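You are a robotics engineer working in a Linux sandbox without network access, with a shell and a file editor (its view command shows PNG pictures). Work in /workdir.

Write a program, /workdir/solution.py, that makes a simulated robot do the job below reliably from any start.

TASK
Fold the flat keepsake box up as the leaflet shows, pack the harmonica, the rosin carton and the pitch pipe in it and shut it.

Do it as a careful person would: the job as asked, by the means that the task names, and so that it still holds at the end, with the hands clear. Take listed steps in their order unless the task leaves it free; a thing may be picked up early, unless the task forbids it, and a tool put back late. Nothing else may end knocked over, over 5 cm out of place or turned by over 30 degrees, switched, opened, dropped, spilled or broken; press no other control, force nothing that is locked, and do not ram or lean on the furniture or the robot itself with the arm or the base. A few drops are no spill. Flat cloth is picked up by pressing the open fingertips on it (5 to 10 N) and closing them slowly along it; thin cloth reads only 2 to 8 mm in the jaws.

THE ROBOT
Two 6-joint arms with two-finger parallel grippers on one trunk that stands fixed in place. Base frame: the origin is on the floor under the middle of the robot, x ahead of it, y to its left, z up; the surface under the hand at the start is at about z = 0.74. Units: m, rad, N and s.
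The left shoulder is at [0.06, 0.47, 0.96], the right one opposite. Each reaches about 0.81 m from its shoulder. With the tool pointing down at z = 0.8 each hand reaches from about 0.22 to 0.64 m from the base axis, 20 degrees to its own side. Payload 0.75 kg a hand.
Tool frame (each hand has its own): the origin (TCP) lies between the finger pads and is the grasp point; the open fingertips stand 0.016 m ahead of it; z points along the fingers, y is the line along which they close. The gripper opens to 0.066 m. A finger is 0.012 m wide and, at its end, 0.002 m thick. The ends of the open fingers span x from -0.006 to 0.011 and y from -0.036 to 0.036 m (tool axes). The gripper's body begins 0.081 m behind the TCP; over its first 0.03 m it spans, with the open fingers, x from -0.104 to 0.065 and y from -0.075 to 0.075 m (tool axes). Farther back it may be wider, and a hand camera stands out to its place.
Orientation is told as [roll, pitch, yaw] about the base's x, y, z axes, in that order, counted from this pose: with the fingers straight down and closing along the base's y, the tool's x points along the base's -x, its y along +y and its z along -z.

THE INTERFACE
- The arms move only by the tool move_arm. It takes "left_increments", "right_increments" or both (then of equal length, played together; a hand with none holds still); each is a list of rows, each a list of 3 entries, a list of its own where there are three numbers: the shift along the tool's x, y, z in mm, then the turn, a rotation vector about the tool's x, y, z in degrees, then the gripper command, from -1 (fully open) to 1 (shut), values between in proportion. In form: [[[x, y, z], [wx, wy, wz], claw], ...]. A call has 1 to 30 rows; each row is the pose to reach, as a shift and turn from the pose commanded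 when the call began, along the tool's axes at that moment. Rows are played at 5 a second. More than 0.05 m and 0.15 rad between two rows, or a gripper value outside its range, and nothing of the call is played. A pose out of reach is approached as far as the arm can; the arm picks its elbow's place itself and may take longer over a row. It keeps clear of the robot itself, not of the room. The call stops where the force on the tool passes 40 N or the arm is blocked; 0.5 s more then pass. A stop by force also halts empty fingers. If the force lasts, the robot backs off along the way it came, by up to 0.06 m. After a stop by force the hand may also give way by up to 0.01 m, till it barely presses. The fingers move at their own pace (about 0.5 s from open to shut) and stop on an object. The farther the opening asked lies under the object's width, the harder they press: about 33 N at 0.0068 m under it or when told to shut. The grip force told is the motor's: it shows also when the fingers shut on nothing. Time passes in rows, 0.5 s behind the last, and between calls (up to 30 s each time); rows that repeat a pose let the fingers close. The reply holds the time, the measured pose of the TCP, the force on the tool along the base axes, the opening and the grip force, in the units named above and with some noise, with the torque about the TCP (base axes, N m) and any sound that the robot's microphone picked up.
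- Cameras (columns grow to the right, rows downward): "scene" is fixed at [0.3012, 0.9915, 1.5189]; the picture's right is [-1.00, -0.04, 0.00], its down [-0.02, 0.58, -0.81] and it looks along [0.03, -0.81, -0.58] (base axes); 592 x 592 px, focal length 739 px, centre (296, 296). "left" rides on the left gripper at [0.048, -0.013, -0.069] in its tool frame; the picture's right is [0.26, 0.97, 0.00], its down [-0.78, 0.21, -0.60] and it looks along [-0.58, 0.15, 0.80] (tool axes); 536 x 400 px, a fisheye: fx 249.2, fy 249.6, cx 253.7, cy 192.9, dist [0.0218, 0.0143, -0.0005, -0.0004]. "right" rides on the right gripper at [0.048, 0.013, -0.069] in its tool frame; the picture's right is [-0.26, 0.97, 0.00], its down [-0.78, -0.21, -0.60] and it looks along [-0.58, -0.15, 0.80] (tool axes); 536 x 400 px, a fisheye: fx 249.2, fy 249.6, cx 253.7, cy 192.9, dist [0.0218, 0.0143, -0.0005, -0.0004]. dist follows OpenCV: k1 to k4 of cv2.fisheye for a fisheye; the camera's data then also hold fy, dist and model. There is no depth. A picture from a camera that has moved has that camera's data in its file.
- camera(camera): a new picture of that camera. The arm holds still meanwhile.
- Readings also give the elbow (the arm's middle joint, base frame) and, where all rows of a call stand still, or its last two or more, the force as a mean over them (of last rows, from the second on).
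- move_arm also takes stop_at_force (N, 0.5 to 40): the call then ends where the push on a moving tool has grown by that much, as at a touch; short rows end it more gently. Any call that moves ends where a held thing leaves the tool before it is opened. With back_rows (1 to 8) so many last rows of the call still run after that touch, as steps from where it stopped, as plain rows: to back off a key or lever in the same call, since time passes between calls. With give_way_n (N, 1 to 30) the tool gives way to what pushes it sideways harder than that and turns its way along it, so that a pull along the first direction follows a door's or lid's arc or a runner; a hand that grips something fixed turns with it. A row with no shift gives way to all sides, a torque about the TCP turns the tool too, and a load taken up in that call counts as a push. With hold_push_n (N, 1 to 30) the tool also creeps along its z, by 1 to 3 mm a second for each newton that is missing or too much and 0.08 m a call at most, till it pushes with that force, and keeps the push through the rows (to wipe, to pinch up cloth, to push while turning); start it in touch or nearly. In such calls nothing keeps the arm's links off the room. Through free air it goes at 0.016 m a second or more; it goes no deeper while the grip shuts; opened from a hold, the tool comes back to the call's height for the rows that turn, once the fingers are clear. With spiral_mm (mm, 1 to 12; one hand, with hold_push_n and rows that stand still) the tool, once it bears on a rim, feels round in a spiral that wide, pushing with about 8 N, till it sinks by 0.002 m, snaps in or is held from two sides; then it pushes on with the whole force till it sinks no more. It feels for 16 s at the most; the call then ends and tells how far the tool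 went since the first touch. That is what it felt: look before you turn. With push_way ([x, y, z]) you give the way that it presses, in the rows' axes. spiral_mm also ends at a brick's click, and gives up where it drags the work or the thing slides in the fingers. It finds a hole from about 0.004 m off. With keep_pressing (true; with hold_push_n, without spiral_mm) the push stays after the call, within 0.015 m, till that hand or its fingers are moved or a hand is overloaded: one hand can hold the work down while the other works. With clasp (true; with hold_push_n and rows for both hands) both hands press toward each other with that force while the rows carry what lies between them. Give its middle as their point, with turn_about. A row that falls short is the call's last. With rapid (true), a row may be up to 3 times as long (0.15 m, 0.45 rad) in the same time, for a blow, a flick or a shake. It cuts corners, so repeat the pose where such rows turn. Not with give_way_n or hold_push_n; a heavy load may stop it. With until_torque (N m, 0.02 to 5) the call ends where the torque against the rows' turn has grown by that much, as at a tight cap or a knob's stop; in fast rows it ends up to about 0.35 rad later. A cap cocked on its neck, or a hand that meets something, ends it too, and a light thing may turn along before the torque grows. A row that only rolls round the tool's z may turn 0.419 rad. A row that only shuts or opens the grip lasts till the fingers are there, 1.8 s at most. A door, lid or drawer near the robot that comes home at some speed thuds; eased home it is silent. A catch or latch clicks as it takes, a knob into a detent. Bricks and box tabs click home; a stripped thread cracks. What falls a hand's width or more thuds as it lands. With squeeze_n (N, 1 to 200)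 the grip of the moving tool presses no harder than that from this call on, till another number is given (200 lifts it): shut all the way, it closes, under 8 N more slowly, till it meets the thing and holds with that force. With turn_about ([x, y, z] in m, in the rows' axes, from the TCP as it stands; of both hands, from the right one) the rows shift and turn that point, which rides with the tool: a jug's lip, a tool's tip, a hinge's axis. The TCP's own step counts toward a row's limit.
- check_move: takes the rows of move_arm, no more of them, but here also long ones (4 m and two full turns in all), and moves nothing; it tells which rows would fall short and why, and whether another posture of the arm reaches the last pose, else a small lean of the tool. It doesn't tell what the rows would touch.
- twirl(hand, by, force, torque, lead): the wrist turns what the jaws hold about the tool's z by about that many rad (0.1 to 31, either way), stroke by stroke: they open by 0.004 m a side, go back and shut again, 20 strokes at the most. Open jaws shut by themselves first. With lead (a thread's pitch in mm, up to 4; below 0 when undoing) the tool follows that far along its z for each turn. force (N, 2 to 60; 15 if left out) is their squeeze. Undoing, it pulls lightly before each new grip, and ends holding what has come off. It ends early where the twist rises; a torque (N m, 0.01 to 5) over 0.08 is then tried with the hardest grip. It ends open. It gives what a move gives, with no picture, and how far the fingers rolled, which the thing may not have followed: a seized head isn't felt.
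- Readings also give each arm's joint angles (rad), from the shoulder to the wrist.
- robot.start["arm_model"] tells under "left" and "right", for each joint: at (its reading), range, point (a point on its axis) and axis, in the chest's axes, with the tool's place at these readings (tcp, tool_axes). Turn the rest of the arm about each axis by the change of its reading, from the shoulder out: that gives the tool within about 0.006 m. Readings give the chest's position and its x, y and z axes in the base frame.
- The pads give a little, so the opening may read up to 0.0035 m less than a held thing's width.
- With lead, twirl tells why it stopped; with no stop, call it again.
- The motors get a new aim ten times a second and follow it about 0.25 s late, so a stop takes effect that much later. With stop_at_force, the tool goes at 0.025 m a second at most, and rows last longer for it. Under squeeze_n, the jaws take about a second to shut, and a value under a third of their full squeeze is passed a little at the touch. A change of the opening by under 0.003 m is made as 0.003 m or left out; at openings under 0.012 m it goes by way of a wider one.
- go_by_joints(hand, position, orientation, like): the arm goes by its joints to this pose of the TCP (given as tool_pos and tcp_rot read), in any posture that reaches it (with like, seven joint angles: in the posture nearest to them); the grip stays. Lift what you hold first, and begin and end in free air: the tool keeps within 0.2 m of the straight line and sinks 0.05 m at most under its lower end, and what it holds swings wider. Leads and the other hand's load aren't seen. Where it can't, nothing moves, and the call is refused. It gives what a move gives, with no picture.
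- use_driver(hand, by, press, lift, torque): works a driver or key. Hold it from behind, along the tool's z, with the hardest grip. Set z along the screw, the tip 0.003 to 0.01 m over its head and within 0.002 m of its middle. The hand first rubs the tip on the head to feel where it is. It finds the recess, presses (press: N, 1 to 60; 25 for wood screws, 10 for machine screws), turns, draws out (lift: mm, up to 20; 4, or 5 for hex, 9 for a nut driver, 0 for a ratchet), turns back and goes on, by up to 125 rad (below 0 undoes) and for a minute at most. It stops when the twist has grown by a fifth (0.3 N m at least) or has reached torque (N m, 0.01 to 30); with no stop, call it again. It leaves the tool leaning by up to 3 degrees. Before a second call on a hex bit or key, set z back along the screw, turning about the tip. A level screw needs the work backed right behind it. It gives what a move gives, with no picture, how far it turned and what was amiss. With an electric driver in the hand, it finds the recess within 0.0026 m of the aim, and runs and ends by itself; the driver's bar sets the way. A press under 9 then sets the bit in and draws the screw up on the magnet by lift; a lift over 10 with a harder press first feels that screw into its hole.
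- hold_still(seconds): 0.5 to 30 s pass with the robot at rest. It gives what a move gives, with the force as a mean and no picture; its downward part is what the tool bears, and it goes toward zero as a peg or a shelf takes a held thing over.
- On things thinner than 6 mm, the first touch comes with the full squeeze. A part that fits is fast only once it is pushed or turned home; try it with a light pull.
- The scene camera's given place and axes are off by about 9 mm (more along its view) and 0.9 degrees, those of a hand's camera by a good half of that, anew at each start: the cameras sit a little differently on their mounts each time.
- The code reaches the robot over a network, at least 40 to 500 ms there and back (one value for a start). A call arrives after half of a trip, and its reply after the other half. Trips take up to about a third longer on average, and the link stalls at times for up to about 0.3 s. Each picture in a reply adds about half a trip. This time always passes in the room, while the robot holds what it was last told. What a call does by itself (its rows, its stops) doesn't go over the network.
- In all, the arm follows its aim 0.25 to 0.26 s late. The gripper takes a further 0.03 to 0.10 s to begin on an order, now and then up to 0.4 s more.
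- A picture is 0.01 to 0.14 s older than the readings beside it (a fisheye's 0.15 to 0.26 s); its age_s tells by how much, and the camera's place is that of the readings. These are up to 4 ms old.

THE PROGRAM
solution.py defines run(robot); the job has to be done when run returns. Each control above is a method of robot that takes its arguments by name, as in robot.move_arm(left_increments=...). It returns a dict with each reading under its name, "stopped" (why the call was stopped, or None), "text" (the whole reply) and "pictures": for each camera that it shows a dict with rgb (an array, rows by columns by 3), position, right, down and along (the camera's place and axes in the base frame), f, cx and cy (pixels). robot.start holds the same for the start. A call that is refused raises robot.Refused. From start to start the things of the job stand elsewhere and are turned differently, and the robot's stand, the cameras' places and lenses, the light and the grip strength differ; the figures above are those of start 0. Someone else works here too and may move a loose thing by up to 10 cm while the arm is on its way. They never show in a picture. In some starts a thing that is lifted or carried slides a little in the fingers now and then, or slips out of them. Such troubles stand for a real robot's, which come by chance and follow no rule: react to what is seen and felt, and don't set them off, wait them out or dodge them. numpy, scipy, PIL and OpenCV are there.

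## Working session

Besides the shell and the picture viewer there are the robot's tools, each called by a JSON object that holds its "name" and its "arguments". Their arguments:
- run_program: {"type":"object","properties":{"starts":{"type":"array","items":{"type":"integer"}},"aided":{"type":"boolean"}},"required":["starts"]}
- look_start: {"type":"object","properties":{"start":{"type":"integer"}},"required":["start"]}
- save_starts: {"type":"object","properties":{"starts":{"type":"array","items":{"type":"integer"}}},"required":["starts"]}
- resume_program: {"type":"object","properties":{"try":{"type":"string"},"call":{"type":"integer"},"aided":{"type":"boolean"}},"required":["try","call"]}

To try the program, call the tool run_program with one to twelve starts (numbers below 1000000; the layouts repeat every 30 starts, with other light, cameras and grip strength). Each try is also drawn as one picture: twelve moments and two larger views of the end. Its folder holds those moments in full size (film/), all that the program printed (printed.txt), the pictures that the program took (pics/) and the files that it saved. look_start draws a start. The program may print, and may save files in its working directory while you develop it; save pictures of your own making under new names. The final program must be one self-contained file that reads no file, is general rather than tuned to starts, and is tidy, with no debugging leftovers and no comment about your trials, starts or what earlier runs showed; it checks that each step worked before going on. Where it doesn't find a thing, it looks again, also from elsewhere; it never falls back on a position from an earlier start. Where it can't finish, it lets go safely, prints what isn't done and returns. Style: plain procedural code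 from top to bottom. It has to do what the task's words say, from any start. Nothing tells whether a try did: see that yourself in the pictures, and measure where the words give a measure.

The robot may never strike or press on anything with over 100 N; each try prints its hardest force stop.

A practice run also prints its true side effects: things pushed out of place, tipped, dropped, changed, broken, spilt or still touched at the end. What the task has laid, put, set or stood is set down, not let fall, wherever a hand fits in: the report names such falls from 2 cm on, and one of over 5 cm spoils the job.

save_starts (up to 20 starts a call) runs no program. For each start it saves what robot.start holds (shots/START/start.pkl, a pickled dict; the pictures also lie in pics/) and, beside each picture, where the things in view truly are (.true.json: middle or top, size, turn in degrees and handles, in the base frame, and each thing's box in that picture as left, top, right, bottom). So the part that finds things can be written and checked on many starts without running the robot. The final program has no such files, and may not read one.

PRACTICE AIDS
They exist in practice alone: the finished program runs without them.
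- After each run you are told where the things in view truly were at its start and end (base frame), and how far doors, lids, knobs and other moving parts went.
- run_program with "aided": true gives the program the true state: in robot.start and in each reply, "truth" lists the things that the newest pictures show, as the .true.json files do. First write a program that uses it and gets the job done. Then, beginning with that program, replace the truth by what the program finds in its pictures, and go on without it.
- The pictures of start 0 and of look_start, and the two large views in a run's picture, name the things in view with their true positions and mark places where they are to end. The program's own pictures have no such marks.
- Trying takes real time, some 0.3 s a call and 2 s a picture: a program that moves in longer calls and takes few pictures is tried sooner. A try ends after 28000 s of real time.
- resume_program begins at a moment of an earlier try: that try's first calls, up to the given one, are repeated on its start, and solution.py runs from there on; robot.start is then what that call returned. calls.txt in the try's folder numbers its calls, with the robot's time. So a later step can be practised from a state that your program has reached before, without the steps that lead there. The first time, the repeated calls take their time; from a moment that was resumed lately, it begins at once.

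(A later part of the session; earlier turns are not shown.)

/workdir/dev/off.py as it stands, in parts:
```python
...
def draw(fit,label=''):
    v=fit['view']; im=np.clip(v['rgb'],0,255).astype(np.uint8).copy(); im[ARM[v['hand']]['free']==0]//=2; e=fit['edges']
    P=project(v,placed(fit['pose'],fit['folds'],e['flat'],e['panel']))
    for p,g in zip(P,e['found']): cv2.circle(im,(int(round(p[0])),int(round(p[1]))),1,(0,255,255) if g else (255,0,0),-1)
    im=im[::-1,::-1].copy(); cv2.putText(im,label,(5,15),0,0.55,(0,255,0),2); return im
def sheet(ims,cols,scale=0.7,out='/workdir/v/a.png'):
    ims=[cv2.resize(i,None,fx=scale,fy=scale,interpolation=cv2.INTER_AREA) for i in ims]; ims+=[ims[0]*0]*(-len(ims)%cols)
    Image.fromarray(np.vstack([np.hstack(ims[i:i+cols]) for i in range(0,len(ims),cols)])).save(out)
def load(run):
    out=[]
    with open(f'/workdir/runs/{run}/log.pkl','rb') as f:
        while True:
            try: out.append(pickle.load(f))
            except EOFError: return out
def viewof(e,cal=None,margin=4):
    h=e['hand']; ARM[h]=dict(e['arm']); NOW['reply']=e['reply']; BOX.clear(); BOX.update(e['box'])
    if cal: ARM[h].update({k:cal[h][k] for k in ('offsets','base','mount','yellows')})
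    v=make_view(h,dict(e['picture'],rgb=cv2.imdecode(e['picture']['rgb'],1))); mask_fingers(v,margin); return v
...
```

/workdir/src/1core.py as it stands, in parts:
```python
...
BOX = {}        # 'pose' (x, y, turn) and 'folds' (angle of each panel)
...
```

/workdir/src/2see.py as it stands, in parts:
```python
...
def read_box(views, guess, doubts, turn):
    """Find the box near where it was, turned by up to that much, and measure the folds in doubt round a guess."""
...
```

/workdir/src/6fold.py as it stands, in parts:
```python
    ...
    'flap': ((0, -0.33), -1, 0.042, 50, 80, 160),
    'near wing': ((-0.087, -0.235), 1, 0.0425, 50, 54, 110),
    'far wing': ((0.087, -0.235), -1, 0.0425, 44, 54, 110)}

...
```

View /workdir/runs/074_start29/film.png

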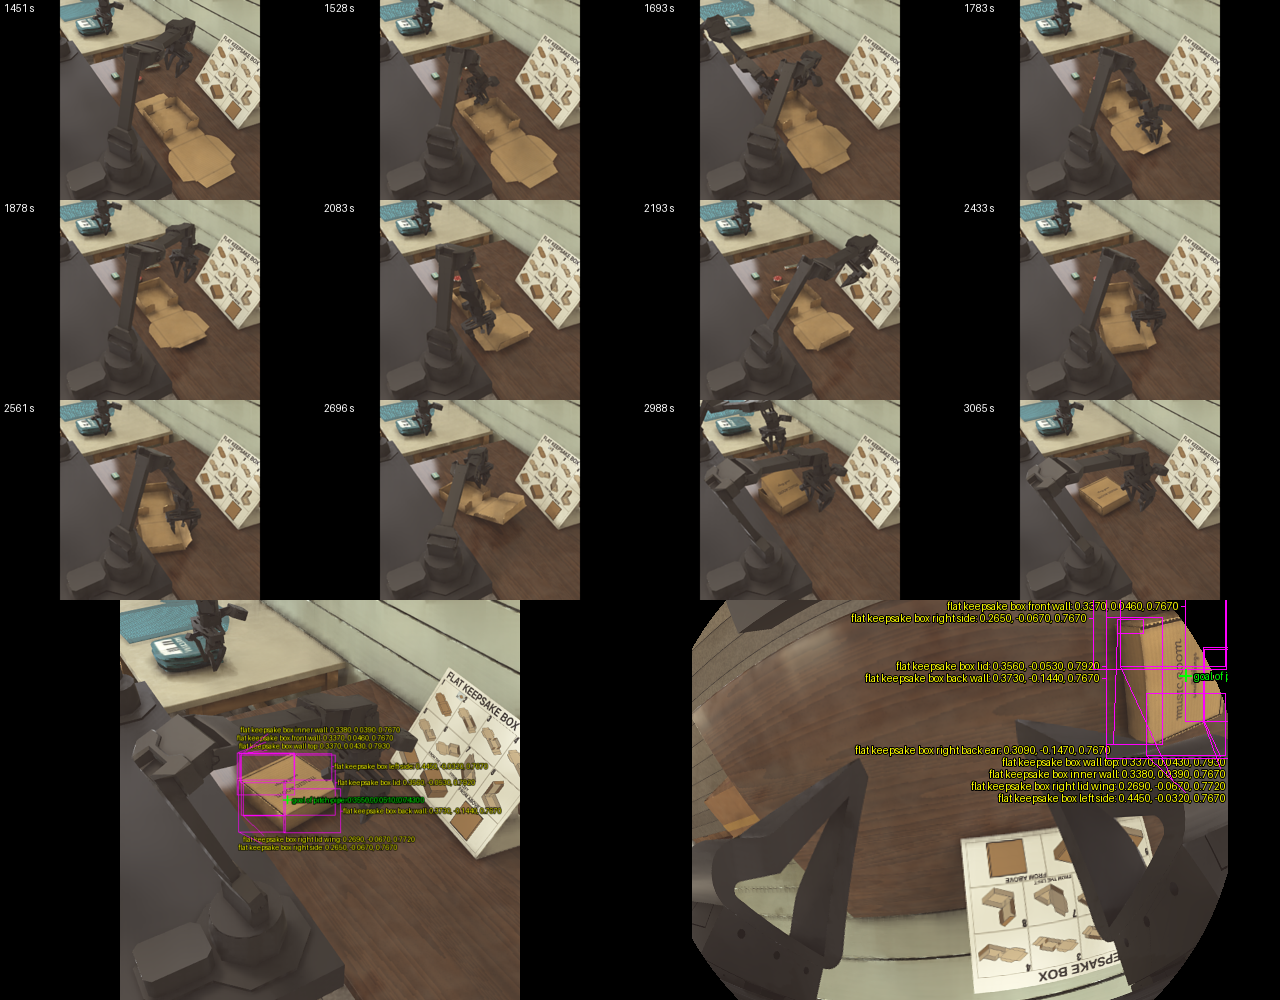

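```bash
cd /workdir; ls -la dev/src_bak*/6fold.py; grep -n "squeeze" dev/src_bak3/6fold.py dev/src_bak2/6fold.py dev/src_bak1/6fold.py | head -20; sed -n '/^def stroke/,/^def /p' dev/src_bak1/6fold.py; ls runs/066_start29
```

```text
-rw-r--r-- 1 agent agent 13442 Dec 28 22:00 dev/src_bak2/6fold.py
-rw-r--r-- 1 agent agent 15442 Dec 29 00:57 dev/src_bak3/6fold.py
dev/src_bak3/6fold.py:67:        bear(hand, [pivot(each, max(asked, opening - closed), asked) for each in leans], squeeze_n=15)
dev/src_bak3/6fold.py:75:        bear(hand, [pivot(lean, each, push=-5 * out, back=back) for each in openings], squeeze_n=30)
dev/src_bak3/6fold.py:142:    if dip(hand, *way[0][:2], 0.06, 0.028) and stay(hand, 0, 5, squeeze_n=30) and holds_card(hand):
dev/src_bak3/6fold.py:166:        play({hand: path(hand, way)}, squeeze_n=30)
dev/src_bak3/6fold.py:227:        play({hand: [rolled(*angles) for angles in way[first:first + 4]]}, way[first][1] < 100, squeeze_n=20)
dev/src_bak3/6fold.py:231:        stay(hand, 0, 4, squeeze_n=200)
dev/src_bak3/6fold.py:261:            play({'left': path('left', [(np.r_[grip[:2], TABLE + 0.011], None, None)], 0.002, push=-14 * UP)}, squeeze_n=14)
dev/src_bak2/6fold.py:66:        bear(hand, [pivot(each, max(asked, opening - closed), asked) for each in leans], squeeze_n=11 if rest < 25 else 15)
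dev/src_bak2/6fold.py:74:        bear(hand, [pivot(lean, each, push=-5 * out, back=back) for each in openings], squeeze_n=30)
dev/src_bak2/6fold.py:129:    stay(hand, 0, 4, squeeze_n=30)
dev/src_bak2/6fold.py:155:    play({hand: path(hand, way)}, squeeze_n=30)
dev/src_bak2/6fold.py:214:        play({hand: rows}, way[first][1] < 100, squeeze_n=200)
dev/src_bak2/6fold.py:230:    stay('left', 0, 4, -9 * UP, squeeze_n=7)
calls.txt
ck_calibrate.pkl
ck_ears.pkl
ck_far.pkl
ck_near.pkl
ck_room.pkl
ck_trials.pkl
film
film.png
log.pkl
notes.txt
pics
printed.txt
solution.pygrep: dev/src_bak1/6fold.py: No such file or directory
sed: can't read dev/src_bak1/6fold.py: No such file or directory
```

```bash
cd /workdir; for r in 020 021 022 023 024 025 026 027 028 029 030 031 032 033 034; do for d in runs/${r}_*; do echo "== $d"; grep -E "sq[0-9]" $d/printed.txt | cut -c1-230 | head -12; done; done; grep -h "stroke" runs/06[7-9]*/notes.txt runs/07[0-2]*/notes.txt | cut -c1-200
```

```text
== runs/020_start19
== runs/021_start19
== runs/022_start19
== runs/023_start19
== runs/024_start19
== runs/025_start19
== runs/026_start19
== runs/027_start19
left side N28 sq14 A5 r6 a0 0 e -0.5 w 52.1 f 4 in -0.8 F[16.  4. 16.] -> top 8/34 w 39.2 in 2.4 F[-0. -1.  1.] rest 7.6
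right side N28 sq14 A5 r6 a0 0 e 0.3 w 55.3 f 12 in -3.8 F[-12.  -7.  26.] -> top 0/35 w 40.4 in -2.1 F[-11.  -2.  20.] rest 0.3
right side N28 sq14 A5 r6 a0 0 e 0.3 w 60.7 f 12 in -9.5 F[-10.  -4.  21.] -> top 1/38 w 47.6 in -8.4 F[-13.  -2.  22.] rest 1.1
right side N28 sq14 A5 r6 a0 1 e 0.4 w 60.1 f 12 in -8.7 F[-9. -2. 26.] -> top 1/38 w 46.8 in -7.6 F[-10.  -3.  23.] rest 0.8
right lid wing N28 sq14 A5 r6 a0 0 e -0.3 w 49.9 f 0 in -6.8 F[-7.  0. 10.] -> top 0/38 w 49.0 in -5.5 F[2. 1. 9.] rest 0.3
right lid wing N28 sq14 A5 r6 a0 0 e -0.2 w 56.1 f 12 in -14.5 F[-14.   0.  32.] -> top 45/43 w 51.6 in -13.9 F[-17.  -2.  26.] rest 17.5
== runs/028_start19
r sq12 A0 n5 c1 a0 0 e 1.1 w 60.5 f 10 in -9.5 | slip 0.8 w 59.6 f 10 slip 0.8 w 59.6 f 9 slip 0.8 w 59.6 f 9
r sq12 A0 n5 c0 a0 0 e 1.4 w 59.3 f 9 in -8.0 | slip 1.1 w 58.4 f 10 slip 0.9 w 58.4 f 10 slip 1.0 w 58.4 f 9
r sq12 A0 n2 c1 a0 0 e 1.2 w 60.1 f 10 in -9.1 | slip 1.0 w 59.2 f 10 slip 0.9 w 59.2 f 9 slip 1.0 w 59.2 f 10
r sq12 A5 n5 c1 a0 0 e 0.7 w 57.5 f 9 in -6.2 | slip 0.8 w 56.8 f 9 slip 0.8 w 56.8 f 10 slip 0.8 w 56.8 f 10
r sq6 A0 n5 c1 a0 0 e 1.3 w 58.9 f 6 in -7.3 | slip 1.2 w 58.2 f 6 slip 1.3 w 58.0 f 6 slip 1.3 w 58.0 f 6
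r sq16 A0 n5 c1 a0 0 e 0.6 w 60.7 f 14 in -9.3 | slip 0.4 w 59.8 f 14 slip 0.3 w 59.8 f 13 slip 0.4 w 59.8 f 16
l sq12 A0 n5 c1 a0 0 e 0.5 w 62.5 f 10 in -11.9 | slip -0.0 w 61.6 f 9 slip -0.0 w 61.6 f 9 slip -0.0 w 61.6 f 10
l sq12 A0 n5 c0 a0 0 e 0.7 w 60.7 f 10 in -9.6 | slip 0.4 w 60.0 f 10 slip 0.4 w 60.0 f 10 slip 0.8 w 58.6 f 9
l sq12 A0 n2 c1 a0 0 e 0.5 w 61.5 f 10 in -11.2 | slip -0.0 w 59.6 f 10 slip -0.1 w 59.6 f 10 slip -0.2 w 59.6 f 10
l sq12 A5 n5 c1 a0 0 e 0.5 w 58.7 f 9 in -7.9 | slip 0.1 w 56.2 f 9 slip 0.0 w 56.2 f 10 slip 0.1 w 56.2 f 10
l sq6 A0 n5 c1 a0 0 e 0.8 w 61.3 f 6 in -10.6 | slip 0.4 w 60.4 f 6 slip 0.3 w 60.2 f 5 slip 0.5 w 60.2 f 6
l sq16 A0 n5 c1 a0 0 e 0.9 w 62.3 f 14 in -10.9 | slip 0.5 w 61.4 f 14 slip 0.5 w 61.4 f 14 slip 0.5 w 61.4 f 14
== runs/029_start19
r sq6 A0 n5 c1 a0 0 e 1.4 w 59.7 f 8 in -8.6 | 4:1.3/59.0/6 8:1.3/58.8/6 0:9.6/46.6/0 rest 0.0
r sq9 A0 n5 c1 a0 0 e 1.2 w 60.1 f 7 in -8.4 | 5:0.8/59.4/6 8:0.7/59.2/5 11:0.9/59.0/9 14:0.7/58.8/9 18:0.9/58.6/8 21:1.1/58.2/7 4:14.3/46.0/0 rest 4.5
r sq12 A0 n5 c1 a0 4 e 1.0 w 59.3 f 10 in -8.0 | 9:-3.3/58.8/10 12:-3.7/58.6/10 16:-3.3/58.2/10 19:-3.3/58.0/10 22:-3.3/58.0/10 26:-3.2/57.6/9 29:-3.4/57.2/9 32:-3.0/57.0/9 36:-2.8/56.6/10 39:-2.9/56.2/10 42:-2.8/55.8/10 46:-2.5/5
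l sq6 A0 n5 c1 a0 0 e 0.7 w 57.9 f 7 in -7.0 | 5:0.5/57.2/6 8:0.3/57.2/5 10:0.5/56.8/5 14:0.4/56.8/4 0:12.6/45.4/0 rest 0.0
l sq9 A0 n5 c1 a0 0 e 0.8 w 60.9 f 9 in -10.8 | 4:0.7/59.8/7 8:0.8/59.2/10 11:0.8/59.2/8 0:10.5/46.8/0 rest 0.0
l sq12 A0 n5 c1 a0 0 e 0.5 w 60.5 f 9 in -9.4 | 5:-0.1/60.0/9 8:-0.0/59.8/10 11:0.2/58.8/10 14:-0.0/58.8/10 0:11.9/45.0/0 rest 0.1
== runs/030_start19
left lid wing N26 sq9 A-3 D-4 a0 0 w 60.3 in -19.3 | 8:w59.4 n0.0 e0.5/0.0 0:w46.4 n1.4 e0.4/0.3 in -18.8 F[-1.  2. 17.] rest 0.0
left lid wing N26 sq9 A0 D0 a0 0 w 62.5 in -19.1 | 9:w61.6 n-0.9 e0.2/0.1 0:w48.6 n-1.9 e1.0/0.4 in -20.0 F[ 6.  3. 15.] rest 0.1
left lid wing N26 sq9 A5 D6 a0 0 w 62.5 in -19.6 | 8:w61.6 n-5.1 e0.3/0.8 16:w61.0 n-7.0 e0.5/1.0 25:w60.0 n-8.0 e0.5/1.1 34:w58.8 n-8.5 e0.6/1.2 in -19.6 F[11.  4. 11.] rest 11.4
lid flap N26 sq9 A-3 D-4 a0 0 w 62.3 in -17.9 | 8:w61.6 n0.4 e0.2/-0.0 16:w61.0 n0.3 e-0.1/0.1 25:w60.0 n0.3 e-0.1/0.1 32:w58.8 n0.2 e-0.0/0.2 in -17.6 F[-8. -4. 26.] rest 11.2
== runs/031_start19
== runs/032_start19
== runs/033_start19
== runs/034_start19
[823 1479s 2256s] stroke wall top rest 0 behind 6 lean 27 w 43 reached 0/150 SLIP  true 0.300 foot -3.5 [0, 0, 1] [ 0.379 -0.269  1.   ]
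[852 1533s 2339s] stroke wall top rest 0 behind 6 lean 47 w 45 reached 0/150   true 0.700 foot -2.5 [0, 1, 49] [ 0.384 -0.279  5.   ]
[827 1485s 75s] stroke inner wall rest 0 behind 11 lean 47 w 46 reached 0/150   true 45.700 foot -8.8 [0, 2, 46] [ 0.382 -0.271  2.   ]
[824 1479s 49s] stroke inner wall rest 0 behind 11 lean 27 w 52 reached 0/150 SLIP  true 18.500 foot -7.9 [0, 11, 18] [ 0.379 -0.266  1.   ]
[851 1530s 113s] stroke inner wall rest 1 behind 11 lean 45 w 45 reached 0/150 SLIP  true 48.400 foot -8.1 [0, 2, 48] [ 0.383 -0.275  4.   ]
```

```bash
cd /workdir; grep -n "LOST" runs/057_start19/solution.py | cut -c1-100; awk '/^def (stroke|crease|fold_up|pinch_up|tip_up)/,/^$/' runs/057_start19/solution.py | cut -c1-220 | head -90; grep -n "^def " runs/057_start19/solution.py | tr '\n' ' '
```

```text
191:        if rest<20 and t>t0 and moved>0.005: msg+=' LOST'; break
def stroke(h,hinge,nrm,s,W,rest,amax,name,tmax=50,first=False,dmax=0.046):
    B,th=frame(); P=B(*hinge,0.003); n=rot('z',th)@[*nrm,0]
    RR=lambda t: rot(np.cross(n,EZ),t)@down(s*n)
    row=lambda t,w,g=None,A=0,D=0: (Q-n*D+EZ*0.002*sn(max(t,0))-RR(t)@tipat(-s,w),RR(t),claw(w if g is None else g),-n*A,tipat(-s,w))
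    st=lambda: ' [a%.0f in%.0f c%.0f w%.0f f%.0f z%.0f]'%(ang(name),(tippos(h,tipat(-s,width(h)))-frame()[0](*hinge,0.003))@n*1000,(frame()[0](*hinge,0.003)-P)@n*1000,width(h)*1000,ff(h),S['last'][h+'_ft_force'][2])
    d=min(dmax,W-0.003,0.066-W*cs(rest)-0.003*sn(rest)-0.006); Q=P-n*d; w=0.066; out=tipat(s,w); inn=tipat(-s,w); t=0; msg='%s rest %.0f d %.0f'%(name,rest,d*1000); S[h]['N']=22; S[h]['hit']=False
    travel(h,Q+[0,0,0.06],RR(0),-1,inn,0.80)
    if rest<8:
        E=Q+n*w; E[2]=0.74; t=-6
        go(h,E+[0,0,0.012],RR(t),g=-1,tip=out,free=True); settle(h,1)
        go(h,E,tip=out,step=0.004); play({h:[(E-RR(t)@out,RR(t),-1,-EZ*x,out) for x in (6,12,18,24)]}); z0=tippos(h,out)[2]; Q[2]=z0+0.003; t=-2.2
        for i in range(12):
            firm=bear(h,[row(t,w)]*2); e=(tippos(h,out)[2]-z0)*1000
            if 0.25<e<0.9 and firm: break
            t+=0.4 if e<=0.25 else (0.55-e)/1.15
    else:
        go(h,Q+[0,0,0.008],RR(0),g=-1,tip=inn,step=0.008,free=True); go(h,Q,tip=inn,step=0.004); press(h,16)
        for i in range(5):
            if bear(h,[row(t,w)]*2): break
    Q[2]=tippos(h,inn)[2]; msg+=st(); t0=t; moved=0.006
    low=lambda t: d*cs(t)+0.003+W*cs(min(86+6*(t>=tmax),amax-t))
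    for i in range(40):
        w=width(h); done=w<low(t)+0.002 or (moved<0.0007 and w<0.0655)
        if done and t>=tmax or S[h]['hit']: break
        if rest<20 and t>t0 and moved>0.005: msg+=' LOST'; break
        ts=[t]*2
        if done or t>t0: ts=np.linspace(t,min(tmax,t+6),4)[1:]; t=ts[-1]
        aim=max(w-0.008,low(t)); bear(h,[row(x,max(aim,w-moved),aim) for x in ts],squeeze_n=11 if rest<25 else 15); moved=max(w-width(h),0)
        if t==tmax or 23<t<29: msg+=' t%d'%t+st()
    w=width(h); D=0
    if d>0.03 and not S[h]['hit']:
        end=(d*sn(180-amax)+0.003)/sn(180-amax+t)
        for i in range(8):
            x=max(end,w-0.005); bear(h,[row(t,y,A=5,D=D) for y in np.linspace(w,x,3)],squeeze_n=30); w=x
            o=tippos(h,tipat(s,width(h)))-P; o=np.array([o@n,o[2]-(Q[2]-P[2])]); a=np.degrees(np.arctan2(o[1],o[0])+np.arcsin(0.003/np.hypot(*o))); msg+=' a~%.0f r%.0f'%(a,np.hypot(*o)*1000)+st()
            if a>amax-1 or S[h]['hit']: break
            if x==end: D+=0.001; end-=0.003
    Q=tippos(h,tipat(-s,width(h)))-EZ*0.002*sn(t); w=width(h); t1=min(t,12); S[h]['N']=20
    bear(h,[row(t+(t1-t)*x,min(0.066,w+0.004+(0.066-w)*x)) for x in np.linspace(0,1,12)[1:]])
    go(h,tippos(h,inn)+[0,0,0.008],tip=inn,step=0.003); go(h,tippos(h,inn)+[0,0,0.07],tip=inn); print(msg,angles())
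def pump(h,hinge,nrm,s,W,goal,name,amax=None,**kw):
    amax=amax or goal/0.66+20
    for k in range(9):
        rest=ang(name)
        if rest>goal-4: break
        stroke(h,hinge,nrm,s,W,rest,amax,name,first=k==0,**kw); snap(h)
    print('end',angles())

8:def rv(w): 12:def rot(axis, deg): 15:def logr(R): return Rot.from_matrix(R).as_rotvec() 16:def lean(az,tilt,yaw): return rot([-np.sin(np.radians(az)),np.cos(np.radians(az)),0],tilt)@rot('z',yaw)@R0 17:def model(m): 20:def fk(m,q): 27:def ik(m,p,R,q): 34:def read_pose(r, h): return np.array(r[h+'_tool_pos'],float), Rot.from_euler('xyz', r[h+'_tcp_rot']).as_matrix() @ R0 37:def init(robot,start): 45:def true_pose(h): 47:def interp(a,b,t): return a[0]+(b[0]-a[0])*t, rv(logr(b[1]@a[1].T)*t)@a[1] 48:def play(paths, free=False, **kw): 95:def line(a,b,g,step=0.025,turn=0.1): 99:def path(h,ways,g=None,tip=TIP,step=0.025): 105:def go(h,p,R=None,g=None,tip=TIP,step=0.025,hold=0,free=False,**kw): 107:def settle(h,n=2): 109:def show(h,tag=''): 112:def truth(r=None): 114:def snap(c): 116:def angles(r=None): 119:def dump(): pickle.dump(S['log'],open('log.pkl','wb')) 121:def press(h,N,n=4,d=(0,0,-1)): 123:def say(*a): 125:def tippos(h,tip=TIP): p,R=true_pose(h); return p+R@tip 127:def frame(): 130:def down(y): return np.array([np.cross(y,-EZ),y,-EZ]).T 131:def width(h): return S['last'][h+'_grip_width'] 132:def stay(h,g,n=3,F=(0,0,0),**kw): return play({h:[S[h]['aim']+(g,np.array(F,float))]*n},**kw) 133:def claw(w): return float(np.clip(1-w/0.033,-1,1)) 134:def tipat(s,w): return np.array([0.0037,s*w/2,0.016]) 135:def ang(name): return ang('inner wall')+ang('wall top') if name=='inner' else truth().get(name,{}).get('now',89 if 'side' in name else 0) 136:def ff(h): return S['last'][h+'_finger_force'] 137:def liftoff(h,dz=0.08): 139:def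 drag(h,c1,th1,at=(0,-0.04),N=16): 147:def solve(h,p,R): 154:def travel(h,p,R,g=None,tip=TIP,clear=0.83): 162:def bear(h,rows,T=27,**kw): 167:def stroke(h,hinge,nrm,s,W,rest,amax,name,tmax=50,first=False,dmax=0.046): 207:def pump(h,hinge,nrm,s,W,goal,name,amax=None,**kw): 215:def shift(h,c1,th1,su=1,v=0.0): 220:def pin(h,u,v,R,T=16,z=0.003): 225:def reachable(h,poses): 232:def ear(h,su,sv,bmax=152): 246:def roll(h,s=1,u0=-0.01): 260:def clamp(h,side=0): 263:def unclamp(h): 265:def crimp(h,su): 278:def lidpt(b,T,r,off=0): return np.array([-0.0965,0.0015])+0.051*e2(180-b)+r*e2(180-T)+off*e2(270-T) 279:def lidst(): return ' '.join('%s=%.0f'%(k,ang(n)) for k,n in (('bw','back wall'),('lid','lid'),('flap','lid flap'),('lw','left lid wing'),('rw','right lid wing'),('be','left back ear'),('ls','left side'),('wt','wall top')))+' %s %s %s'%tuple(truth()['flat keepsake box'][k] for k in ('centre','yaw','tilt')) 280:def lidlift(h): 287:def stop(h): 290:def shut(h,upto=180): 304:def ck(name): 306:def resume(robot,run,name): 308:def run(robot): 
```

```bash
cd /workdir; sed -n '/^def stroke/,/^def crease/p' runs/066_start29/solution.py | cut -c1-200; for s in 0 7 12 16 24 29 3 9 21 27 1 5; do [ -f runs/066_start$s/notes.txt ] && { echo == $s; grep -h -A1 "stroke" runs/066_start$s/notes.txt | grep -E "stroke" | cut -c1-120 | awk '{$1="";$2="";$3="";print}' ; }; done | grep -v "rest [3-9][0-9]"
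```

```text
def stroke(name, bend):
    """Press one fingertip down behind a hinge and fold the panel up to that angle with the other."""
    hand, arm, rest = 'right', ARM['right'], max(BOX['folds'][name], 0)
    place, side, length, steepest = CREASES[name][:4]
    hinge, out = at(*place, CARD), np.array(PANELS[name][2]) @ box_axes()
    behind = min(0.046, length - 0.003, OPEN - length * cos(rest) - CARD * sin(rest) - 0.006)
    inner, outer, foot = finger(-side, OPEN), finger(side, OPEN), hinge - out * behind

    def leaning(lean):
        return rot(np.cross(out, UP), lean) @ down(side * out)

    def pivot(lean, opening, asked=None, push=ZERO, back=0):
        point = foot - out * back + UP * 0.002 * sin(max(lean, 0))
        return row(point, leaning(lean), opening if asked is None else asked, push, finger(-side, opening))

    def narrowest(lean):
        return behind * cos(lean) + CARD + length * cos(min(92 if lean >= steepest else 86, bend - lean))

    arm.update(press=22, overloaded=False)
    over(hand, foot + 0.06 * UP, leaning(0), OPEN, inner)
    if rest < 14:       # feel for the table, then keep the outer fingertip just over it
        beside = foot + out * OPEN - CARD * UP
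        arrive(hand, beside + 0.012 * UP, leaning(-6), tip=outer)
        go(hand, beside, step=0.004, tip=outer)
        play({hand: [row(beside, leaning(-6), OPEN, -UP * newtons, outer) for newtons in (6, 12, 18, 24)]})
        table, lean = where(hand, outer)[2], -2.2
        foot[2] = table + CARD
        for _ in range(12):
            firm = bear(hand, [pivot(lean, OPEN)] * 2)
            gap = (where(hand, outer)[2] - table) * 1000
            if firm and 0.25 < gap < 0.9:
                break
            lean += 0.4 if gap <= 0.25 else (0.55 - gap) / 1.15
    else:
        lean = 0
        go(hand, foot + 0.008 * UP, step=0.008, tip=inner, free=True)
        go(hand, foot, step=0.004, tip=inner)
        press(hand, 16)
        for _ in range(5):
            if bear(hand, [pivot(lean, OPEN)] * 2):
                break
    foot[2] = where(hand, inner)[2]
    upright, closed, slipped = lean, 0.006, False
    for _ in range(40):     # close on the panel's edge, then lean over with it
        opening = width(hand)
        tight = opening < narrowest(lean) + 0.002 or (closed < 0.0007 and opening < 0.0655)
        slipped = rest < 20 and lean > upright and closed > 0.005
        if slipped or arm['overloaded'] or (tight and lean >= steepest):
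            break
        leans = np.linspace(lean, min(steepest, lean + 6), 4)[1:] if tight or lean > upright else [lean] * 2
        lean = leans[-1]
        asked = max(opening - 0.008, narrowest(lean))
        bear(hand, [pivot(each, max(asked, opening - closed), asked) for each in leans], squeeze_n=11 if rest < 25 else 15)
        closed = max(opening - width(hand), 0)
    opening, back, reached = width(hand), 0, 0
    last = (behind * sin(180 - bend) + CARD) / sin(180 - bend + lean)
    for _ in range(8 if behind > 0.03 else 0):      # draw the panel over, since it springs back
        if arm['overloaded'] or reached > bend - 1:
            break
        openings = np.linspace(opening, max(last, opening - 0.005), 3)
        bear(hand, [pivot(lean, each, push=-5 * out, back=back) for each in openings], squeeze_n=30)
        opening, tip = openings[-1], where(hand, finger(side, width(hand)))
        across, up = (tip - hinge) @ out, tip[2] - foot[2]
        reached = np.degrees(np.arctan2(up, across) + np.arcsin(min(CARD / np.hypot(across, up), 1)))
        if opening <= last:
            back, last = back + 0.001, last - 0.003
    opening = width(hand)
    note('stroke', name, 'rest %.0f behind %.0f lean %.0f w %.0f reached %.0f/%.0f' % (rest, behind * 1000, lean, opening * 1000, reached, bend), 'SLIP' * bool(slipped), 'OVER' * arm['overloaded'], 't
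    foot, arm['press'] = where(hand, finger(-side, opening)) - UP * 0.002 * sin(lean), 20
    bear(hand, [pivot(lean + (min(lean, 12) - lean) * share, min(OPEN, opening + 0.004 + (OPEN - opening) * share))
                for share in np.linspace(0, 1, 12)[1:]])
    lift(hand, 0.06)
    return reached


def crease(name):
== 7
   stroke far side rest 0 behind 9 lean 15 w 46 reached 0/152 SLIP true 0.000
   stroke far side rest 0 behind 9 lean 21 w 52 reached 0/152 SLIP true 3.700
   stroke far side rest 3 behind 8 lean 39 w 48 reached 0/152 SLIP true 44.500
   stroke far side rest 19 behind 10 lean 50 w 45 reached 0/152 true 68.100
   stroke near side rest 0 behind 9 lean 50 w 51 reached 0/152 true 59.700
   stroke inner wall rest 0 behind 7 lean 34 w 50 reached 0/150 SLIP true 4.400
   stroke inner wall rest 3 behind 7 lean 47 w 49 reached 0/150 true 51.700
== 12
   stroke far side rest 0 behind 9 lean 15 w 50 reached 0/152 SLIP true 0.000
   stroke far side rest 0 behind 9 lean 21 w 50 reached 0/152 SLIP true 4.900
   stroke far side rest 4 behind 8 lean 39 w 52 reached 0/152 SLIP true 49.000
   stroke far side rest 22 behind 11 lean 50 w 44 reached 0/152 true 70.800
   stroke near side rest 0 behind 9 lean 22 w 49 reached 0/152 SLIP true 5.200
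   stroke near side rest 4 behind 8 lean 50 w 48 reached 0/152 true 57.700
   stroke near side rest 28 behind 13 lean 12 w 42 reached 0/152 OVER true 40.900
   stroke near side rest 28 behind 13 lean 50 w 40 reached 0/152 true 79.000
   stroke inner wall rest 0 behind 7 lean 40 w 51 reached 0/150 SLIP true 32.700
   stroke inner wall rest 10 behind 8 lean 47 w 48 reached 0/150 true 59.900
== 24
   stroke far side rest 0 behind 9 lean 22 w 49 reached 0/152 SLIP true 4.000
   stroke far side rest 4 behind 8 lean 40 w 48 reached 0/152 SLIP true 43.800
   stroke far side rest 20 behind 11 lean 50 w 44 reached 0/152 true 69.800
   stroke near side rest 0 behind 9 lean 15 w 50 reached 0/152 SLIP true 0.100
   stroke near side rest 0 behind 9 lean 50 w 48 reached 0/152 true 52.600
   stroke near side rest 24 behind 12 lean 50 w 44 reached 0/152 true 81.900
   stroke inner wall rest 0 behind 7 lean 27 w 48 reached 0/150 SLIP true -0.500
   stroke inner wall rest 0 behind 7 lean 27 w 45 reached 0/150 SLIP true -0.600
   stroke inner wall rest 0 behind 7 lean 27 w 48 reached 0/150 SLIP true -0.500
   stroke inner wall rest 0 behind 7 lean 32 w 46 reached 0/150 SLIP true 2.700
   stroke inner wall rest 1 behind 7 lean 47 w 49 reached 0/150 true 50.600
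== 29
   stroke far side rest 0 behind 9 lean 22 w 48 reached 0/152 SLIP true 4.000
   stroke far side rest 4 behind 8 lean 40 w 48 reached 0/152 SLIP true 45.000
   stroke far side rest 21 behind 11 lean 50 w 44 reached 0/152 true 70.900
   stroke near side rest 0 behind 9 lean 22 w 51 reached 0/152 SLIP true 4.600
   stroke near side rest 3 behind 8 lean 50 w 47 reached 0/152 OVER true 54.000
   stroke near side rest 26 behind 12 lean 18 w 42 reached 0/152 OVER true 45.800
   stroke near side rest 19 behind 10 lean 50 w 46 reached 0/152 true 77.900
   stroke inner wall rest 0 behind 7 lean 39 w 50 reached 0/150 SLIP true 31.600
   stroke inner wall rest 10 behind 8 lean 39 w 48 reached 0/150 SLIP true 47.000
== 3
   stroke far side rest 0 behind 9 lean 22 w 48 reached 0/152 SLIP true 4.000
   stroke far side rest 4 behind 8 lean 50 w 48 reached 0/152 true 53.600
   stroke far side rest 26 behind 12 lean 50 w 40 reached 0/152 true 79.500
   stroke near side rest 0 behind 9 lean 34 w 44 reached 0/152 SLIP true 11.600
   stroke near side rest 11 behind 9 lean 50 w 48 reached 0/152 true 66.900
   stroke inner wall rest 0 behind 7 lean 47 w 52 reached 0/150 true 44.300
== 9
   stroke far side rest 0 behind 9 lean 21 w 48 reached 0/152 SLIP true 6.000
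   stroke far side rest 5 behind 8 lean 40 w 50 reached 0/152 SLIP true 47.600
   stroke far side rest 22 behind 11 lean 50 w 44 reached 0/152 true 79.500
   stroke near side rest 0 behind 9 lean 46 w 38 reached 0/152 SLIP true 17.900
   stroke near side rest 18 behind 10 lean 50 w 48 reached 0/152 true 74.200
   stroke inner wall rest 0 behind 7 lean 28 w 52 reached 0/150 SLIP true 0.500
   stroke inner wall rest 0 behind 7 lean 40 w 47 reached 0/150 SLIP true 12.700
   stroke inner wall rest 9 behind 8 lean 47 w 46 reached 0/150 true 62.100
```

```bash
cd /workdir; cat dev/off.py; cat dev/x2.py; cat dev/show.sh
```

```text
import sys,pickle,json,glob,time,os
import numpy as np, cv2
from PIL import Image
np.set_printoptions(suppress=True,precision=2,linewidth=200)
src=''.join(open(f).read() for f in sorted(glob.glob('/workdir/src/[1-9]*.py')))
exec(compile(src,'main','exec'),globals())
class Rob:
    def __init__(s,st): s.start=st
def shot(i):
    st=pickle.load(open(f'/workdir/shots/{i}/start.pkl','rb')); tr={t['name'].replace('flat keepsake box ',''):t for c in ('scene','left','right') for t in json.load(open(f'/workdir/shots/{i}/pics/000_{c}.true.json'))['things']}
    set_up(Rob(st)); return st,tr
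def wrap(a): return (a+180)%360-180
def draw(fit,label=''):
    v=fit['view']; im=np.clip(v['rgb'],0,255).astype(np.uint8).copy(); im[ARM[v['hand']]['free']==0]//=2; e=fit['edges']
    P=project(v,placed(fit['pose'],fit['folds'],e['flat'],e['panel']))
    for p,g in zip(P,e['found']): cv2.circle(im,(int(round(p[0])),int(round(p[1]))),1,(0,255,255) if g else (255,0,0),-1)
    im=im[::-1,::-1].copy(); cv2.putText(im,label,(5,15),0,0.55,(0,255,0),2); return im
def sheet(ims,cols,scale=0.7,out='/workdir/v/a.png'):
    ims=[cv2.resize(i,None,fx=scale,fy=scale,interpolation=cv2.INTER_AREA) for i in ims]; ims+=[ims[0]*0]*(-len(ims)%cols)
    Image.fromarray(np.vstack([np.hstack(ims[i:i+cols]) for i in range(0,len(ims),cols)])).save(out)
def load(run):
    out=[]
    with open(f'/workdir/runs/{run}/log.pkl','rb') as f:
        while True:
            try: out.append(pickle.load(f))
            except EOFError: return out
def viewof(e,cal=None,margin=4):
    h=e['hand']; ARM[h]=dict(e['arm']); NOW['reply']=e['reply']; BOX.clear(); BOX.update(e['box'])
    if cal: ARM[h].update({k:cal[h][k] for k in ('offsets','base','mount','yellows')})
    v=make_view(h,dict(e['picture'],rgb=cv2.imdecode(e['picture']['rgb'],1))); mask_fingers(v,margin); return v
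def ckof(run,name): return pickle.load(open(f'/workdir/runs/{run}/ck_{name}.pkl','rb'))
def run(robot):
    robot = Count(robot); set_up(robot); stages()
#!/bin/bash
# show.sh RUN FROM [n]
awk "/CHECKPOINT $2/{f=1} f" /workdir/runs/$1/notes.txt | grep -vE "^  [^ ]|^    |^Trace|    bent" | sed -E 's/^\[([0-9]+) [^]]*\]/\1/; s/look ([0-9.]+) \[[^]]*\]/L \1/; s/ +/ /g; s/array//g; s/np.float64//g; s/\[ ?0\.([0-9]{3}) +(-?)0\.([0-9]{2,3}) +/[\1 \2\3 /; s/(\.[0-9])[0-9]+/\1/g; s/\[ /[/g; s/ \]/]/g' | cut -c1-170 | head -${3:-60}
```

```bash
cd /workdir; cat > /tmp/a.py <<'E'
exec(open('/workdir/dev/off.py').read())
L=load('074_start29')
print([(e['n'],e['tag'],e['hand']) for e in L if e['n']>1440])
ims=[]
def redo(ns,guess,doubts):
    es=[e for e in L if e['n'] in ns]
    vs=[viewof(e) for e in es]
    fit=read_box(vs,dict(BOX['folds'],**guess),doubts,12)
    print(fit['share'],fit['pose'],{k:round(fit['folds'][k]) for k in fit['doubts']})
    for st,ed in fit['all']: ims.append(draw(dict(view=st[0],pose=st[1],folds=st[2],edges=ed),'%s'%ns))
ns=[e['n'] for e in L]
def last2(n): 
    i=ns.index(n); return ns[i-1:i+1]
redo(last2(1452),{'far wing':60},{'far wing':25})
redo(last2(1526),{},{'back wall': 10, 'lid': 10, 'flap': 5, 'far wing': 4, 'near wing': 4})
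redo(last2(1624),{},{'back wall': 10, 'lid': 10, 'flap': 5, 'far wing': 4, 'near wing': 4})
redo(last2(1646),{},{'lid': 8})
sheet(ims,2,0.95)
E
python /tmp/a.py
```

```text
[(1449, 'fwing', 'right'), (1452, 'fwing', 'right'), (1463, 'stand', 'right'), (1487, 'stand', 'right'), (1490, 'stand', 'right'), (1501, 'stand', 'right'), (1523, 'stand', 'left'), (1526, 'stand', 'left'), (1529, 'pack', 'left'), (1532, 'pack', 'left'), (1547, 'pack', 'left'), (1550, 'pack', 'left'), (1553, 'pack', 'left'), (1567, 'pack', 'left'), (1570, 'pack', 'left'), (1574, 'pack', 'left'), (1588, 'pack', 'left'), (1621, 'shut', 'left'), (1624, 'shut', 'left'), (1642, 'shut', 'right'), (1646, 'shut', 'right')]
0.7832512315270936 [  0.37  -0.1  -19.07] {'front wall': 86, 'wall top': 90, 'inner wall': 90, 'flap': 88, 'far side': 82, 'far wing': 59, 'near side': 89, 'near wing': 60}
0.6580310880829016 [ 0.37 -0.04 16.95] {'front wall': 86, 'wall top': 90, 'inner wall': 90, 'back wall': 37, 'lid': 8, 'flap': 85, 'far side': 87, 'far wing': 62, 'near side': 87, 'near wing': 59}
0.8362831858407079 [ 0.35 -0.05 10.71] {'front wall': 85, 'wall top': 90, 'inner wall': 90, 'back wall': 94, 'lid': 59, 'flap': 78, 'far side': 89, 'far wing': 88, 'near side': 87, 'near wing': 88}
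0.8520710059171598 [ 0.35 -0.05 11.09] {'front wall': 85, 'wall top': 90, 'inner wall': 90, 'back wall': 90, 'lid': 89, 'flap': 78, 'far side': 91, 'far wing': 88, 'near side': 90, 'near wing': 88}
```

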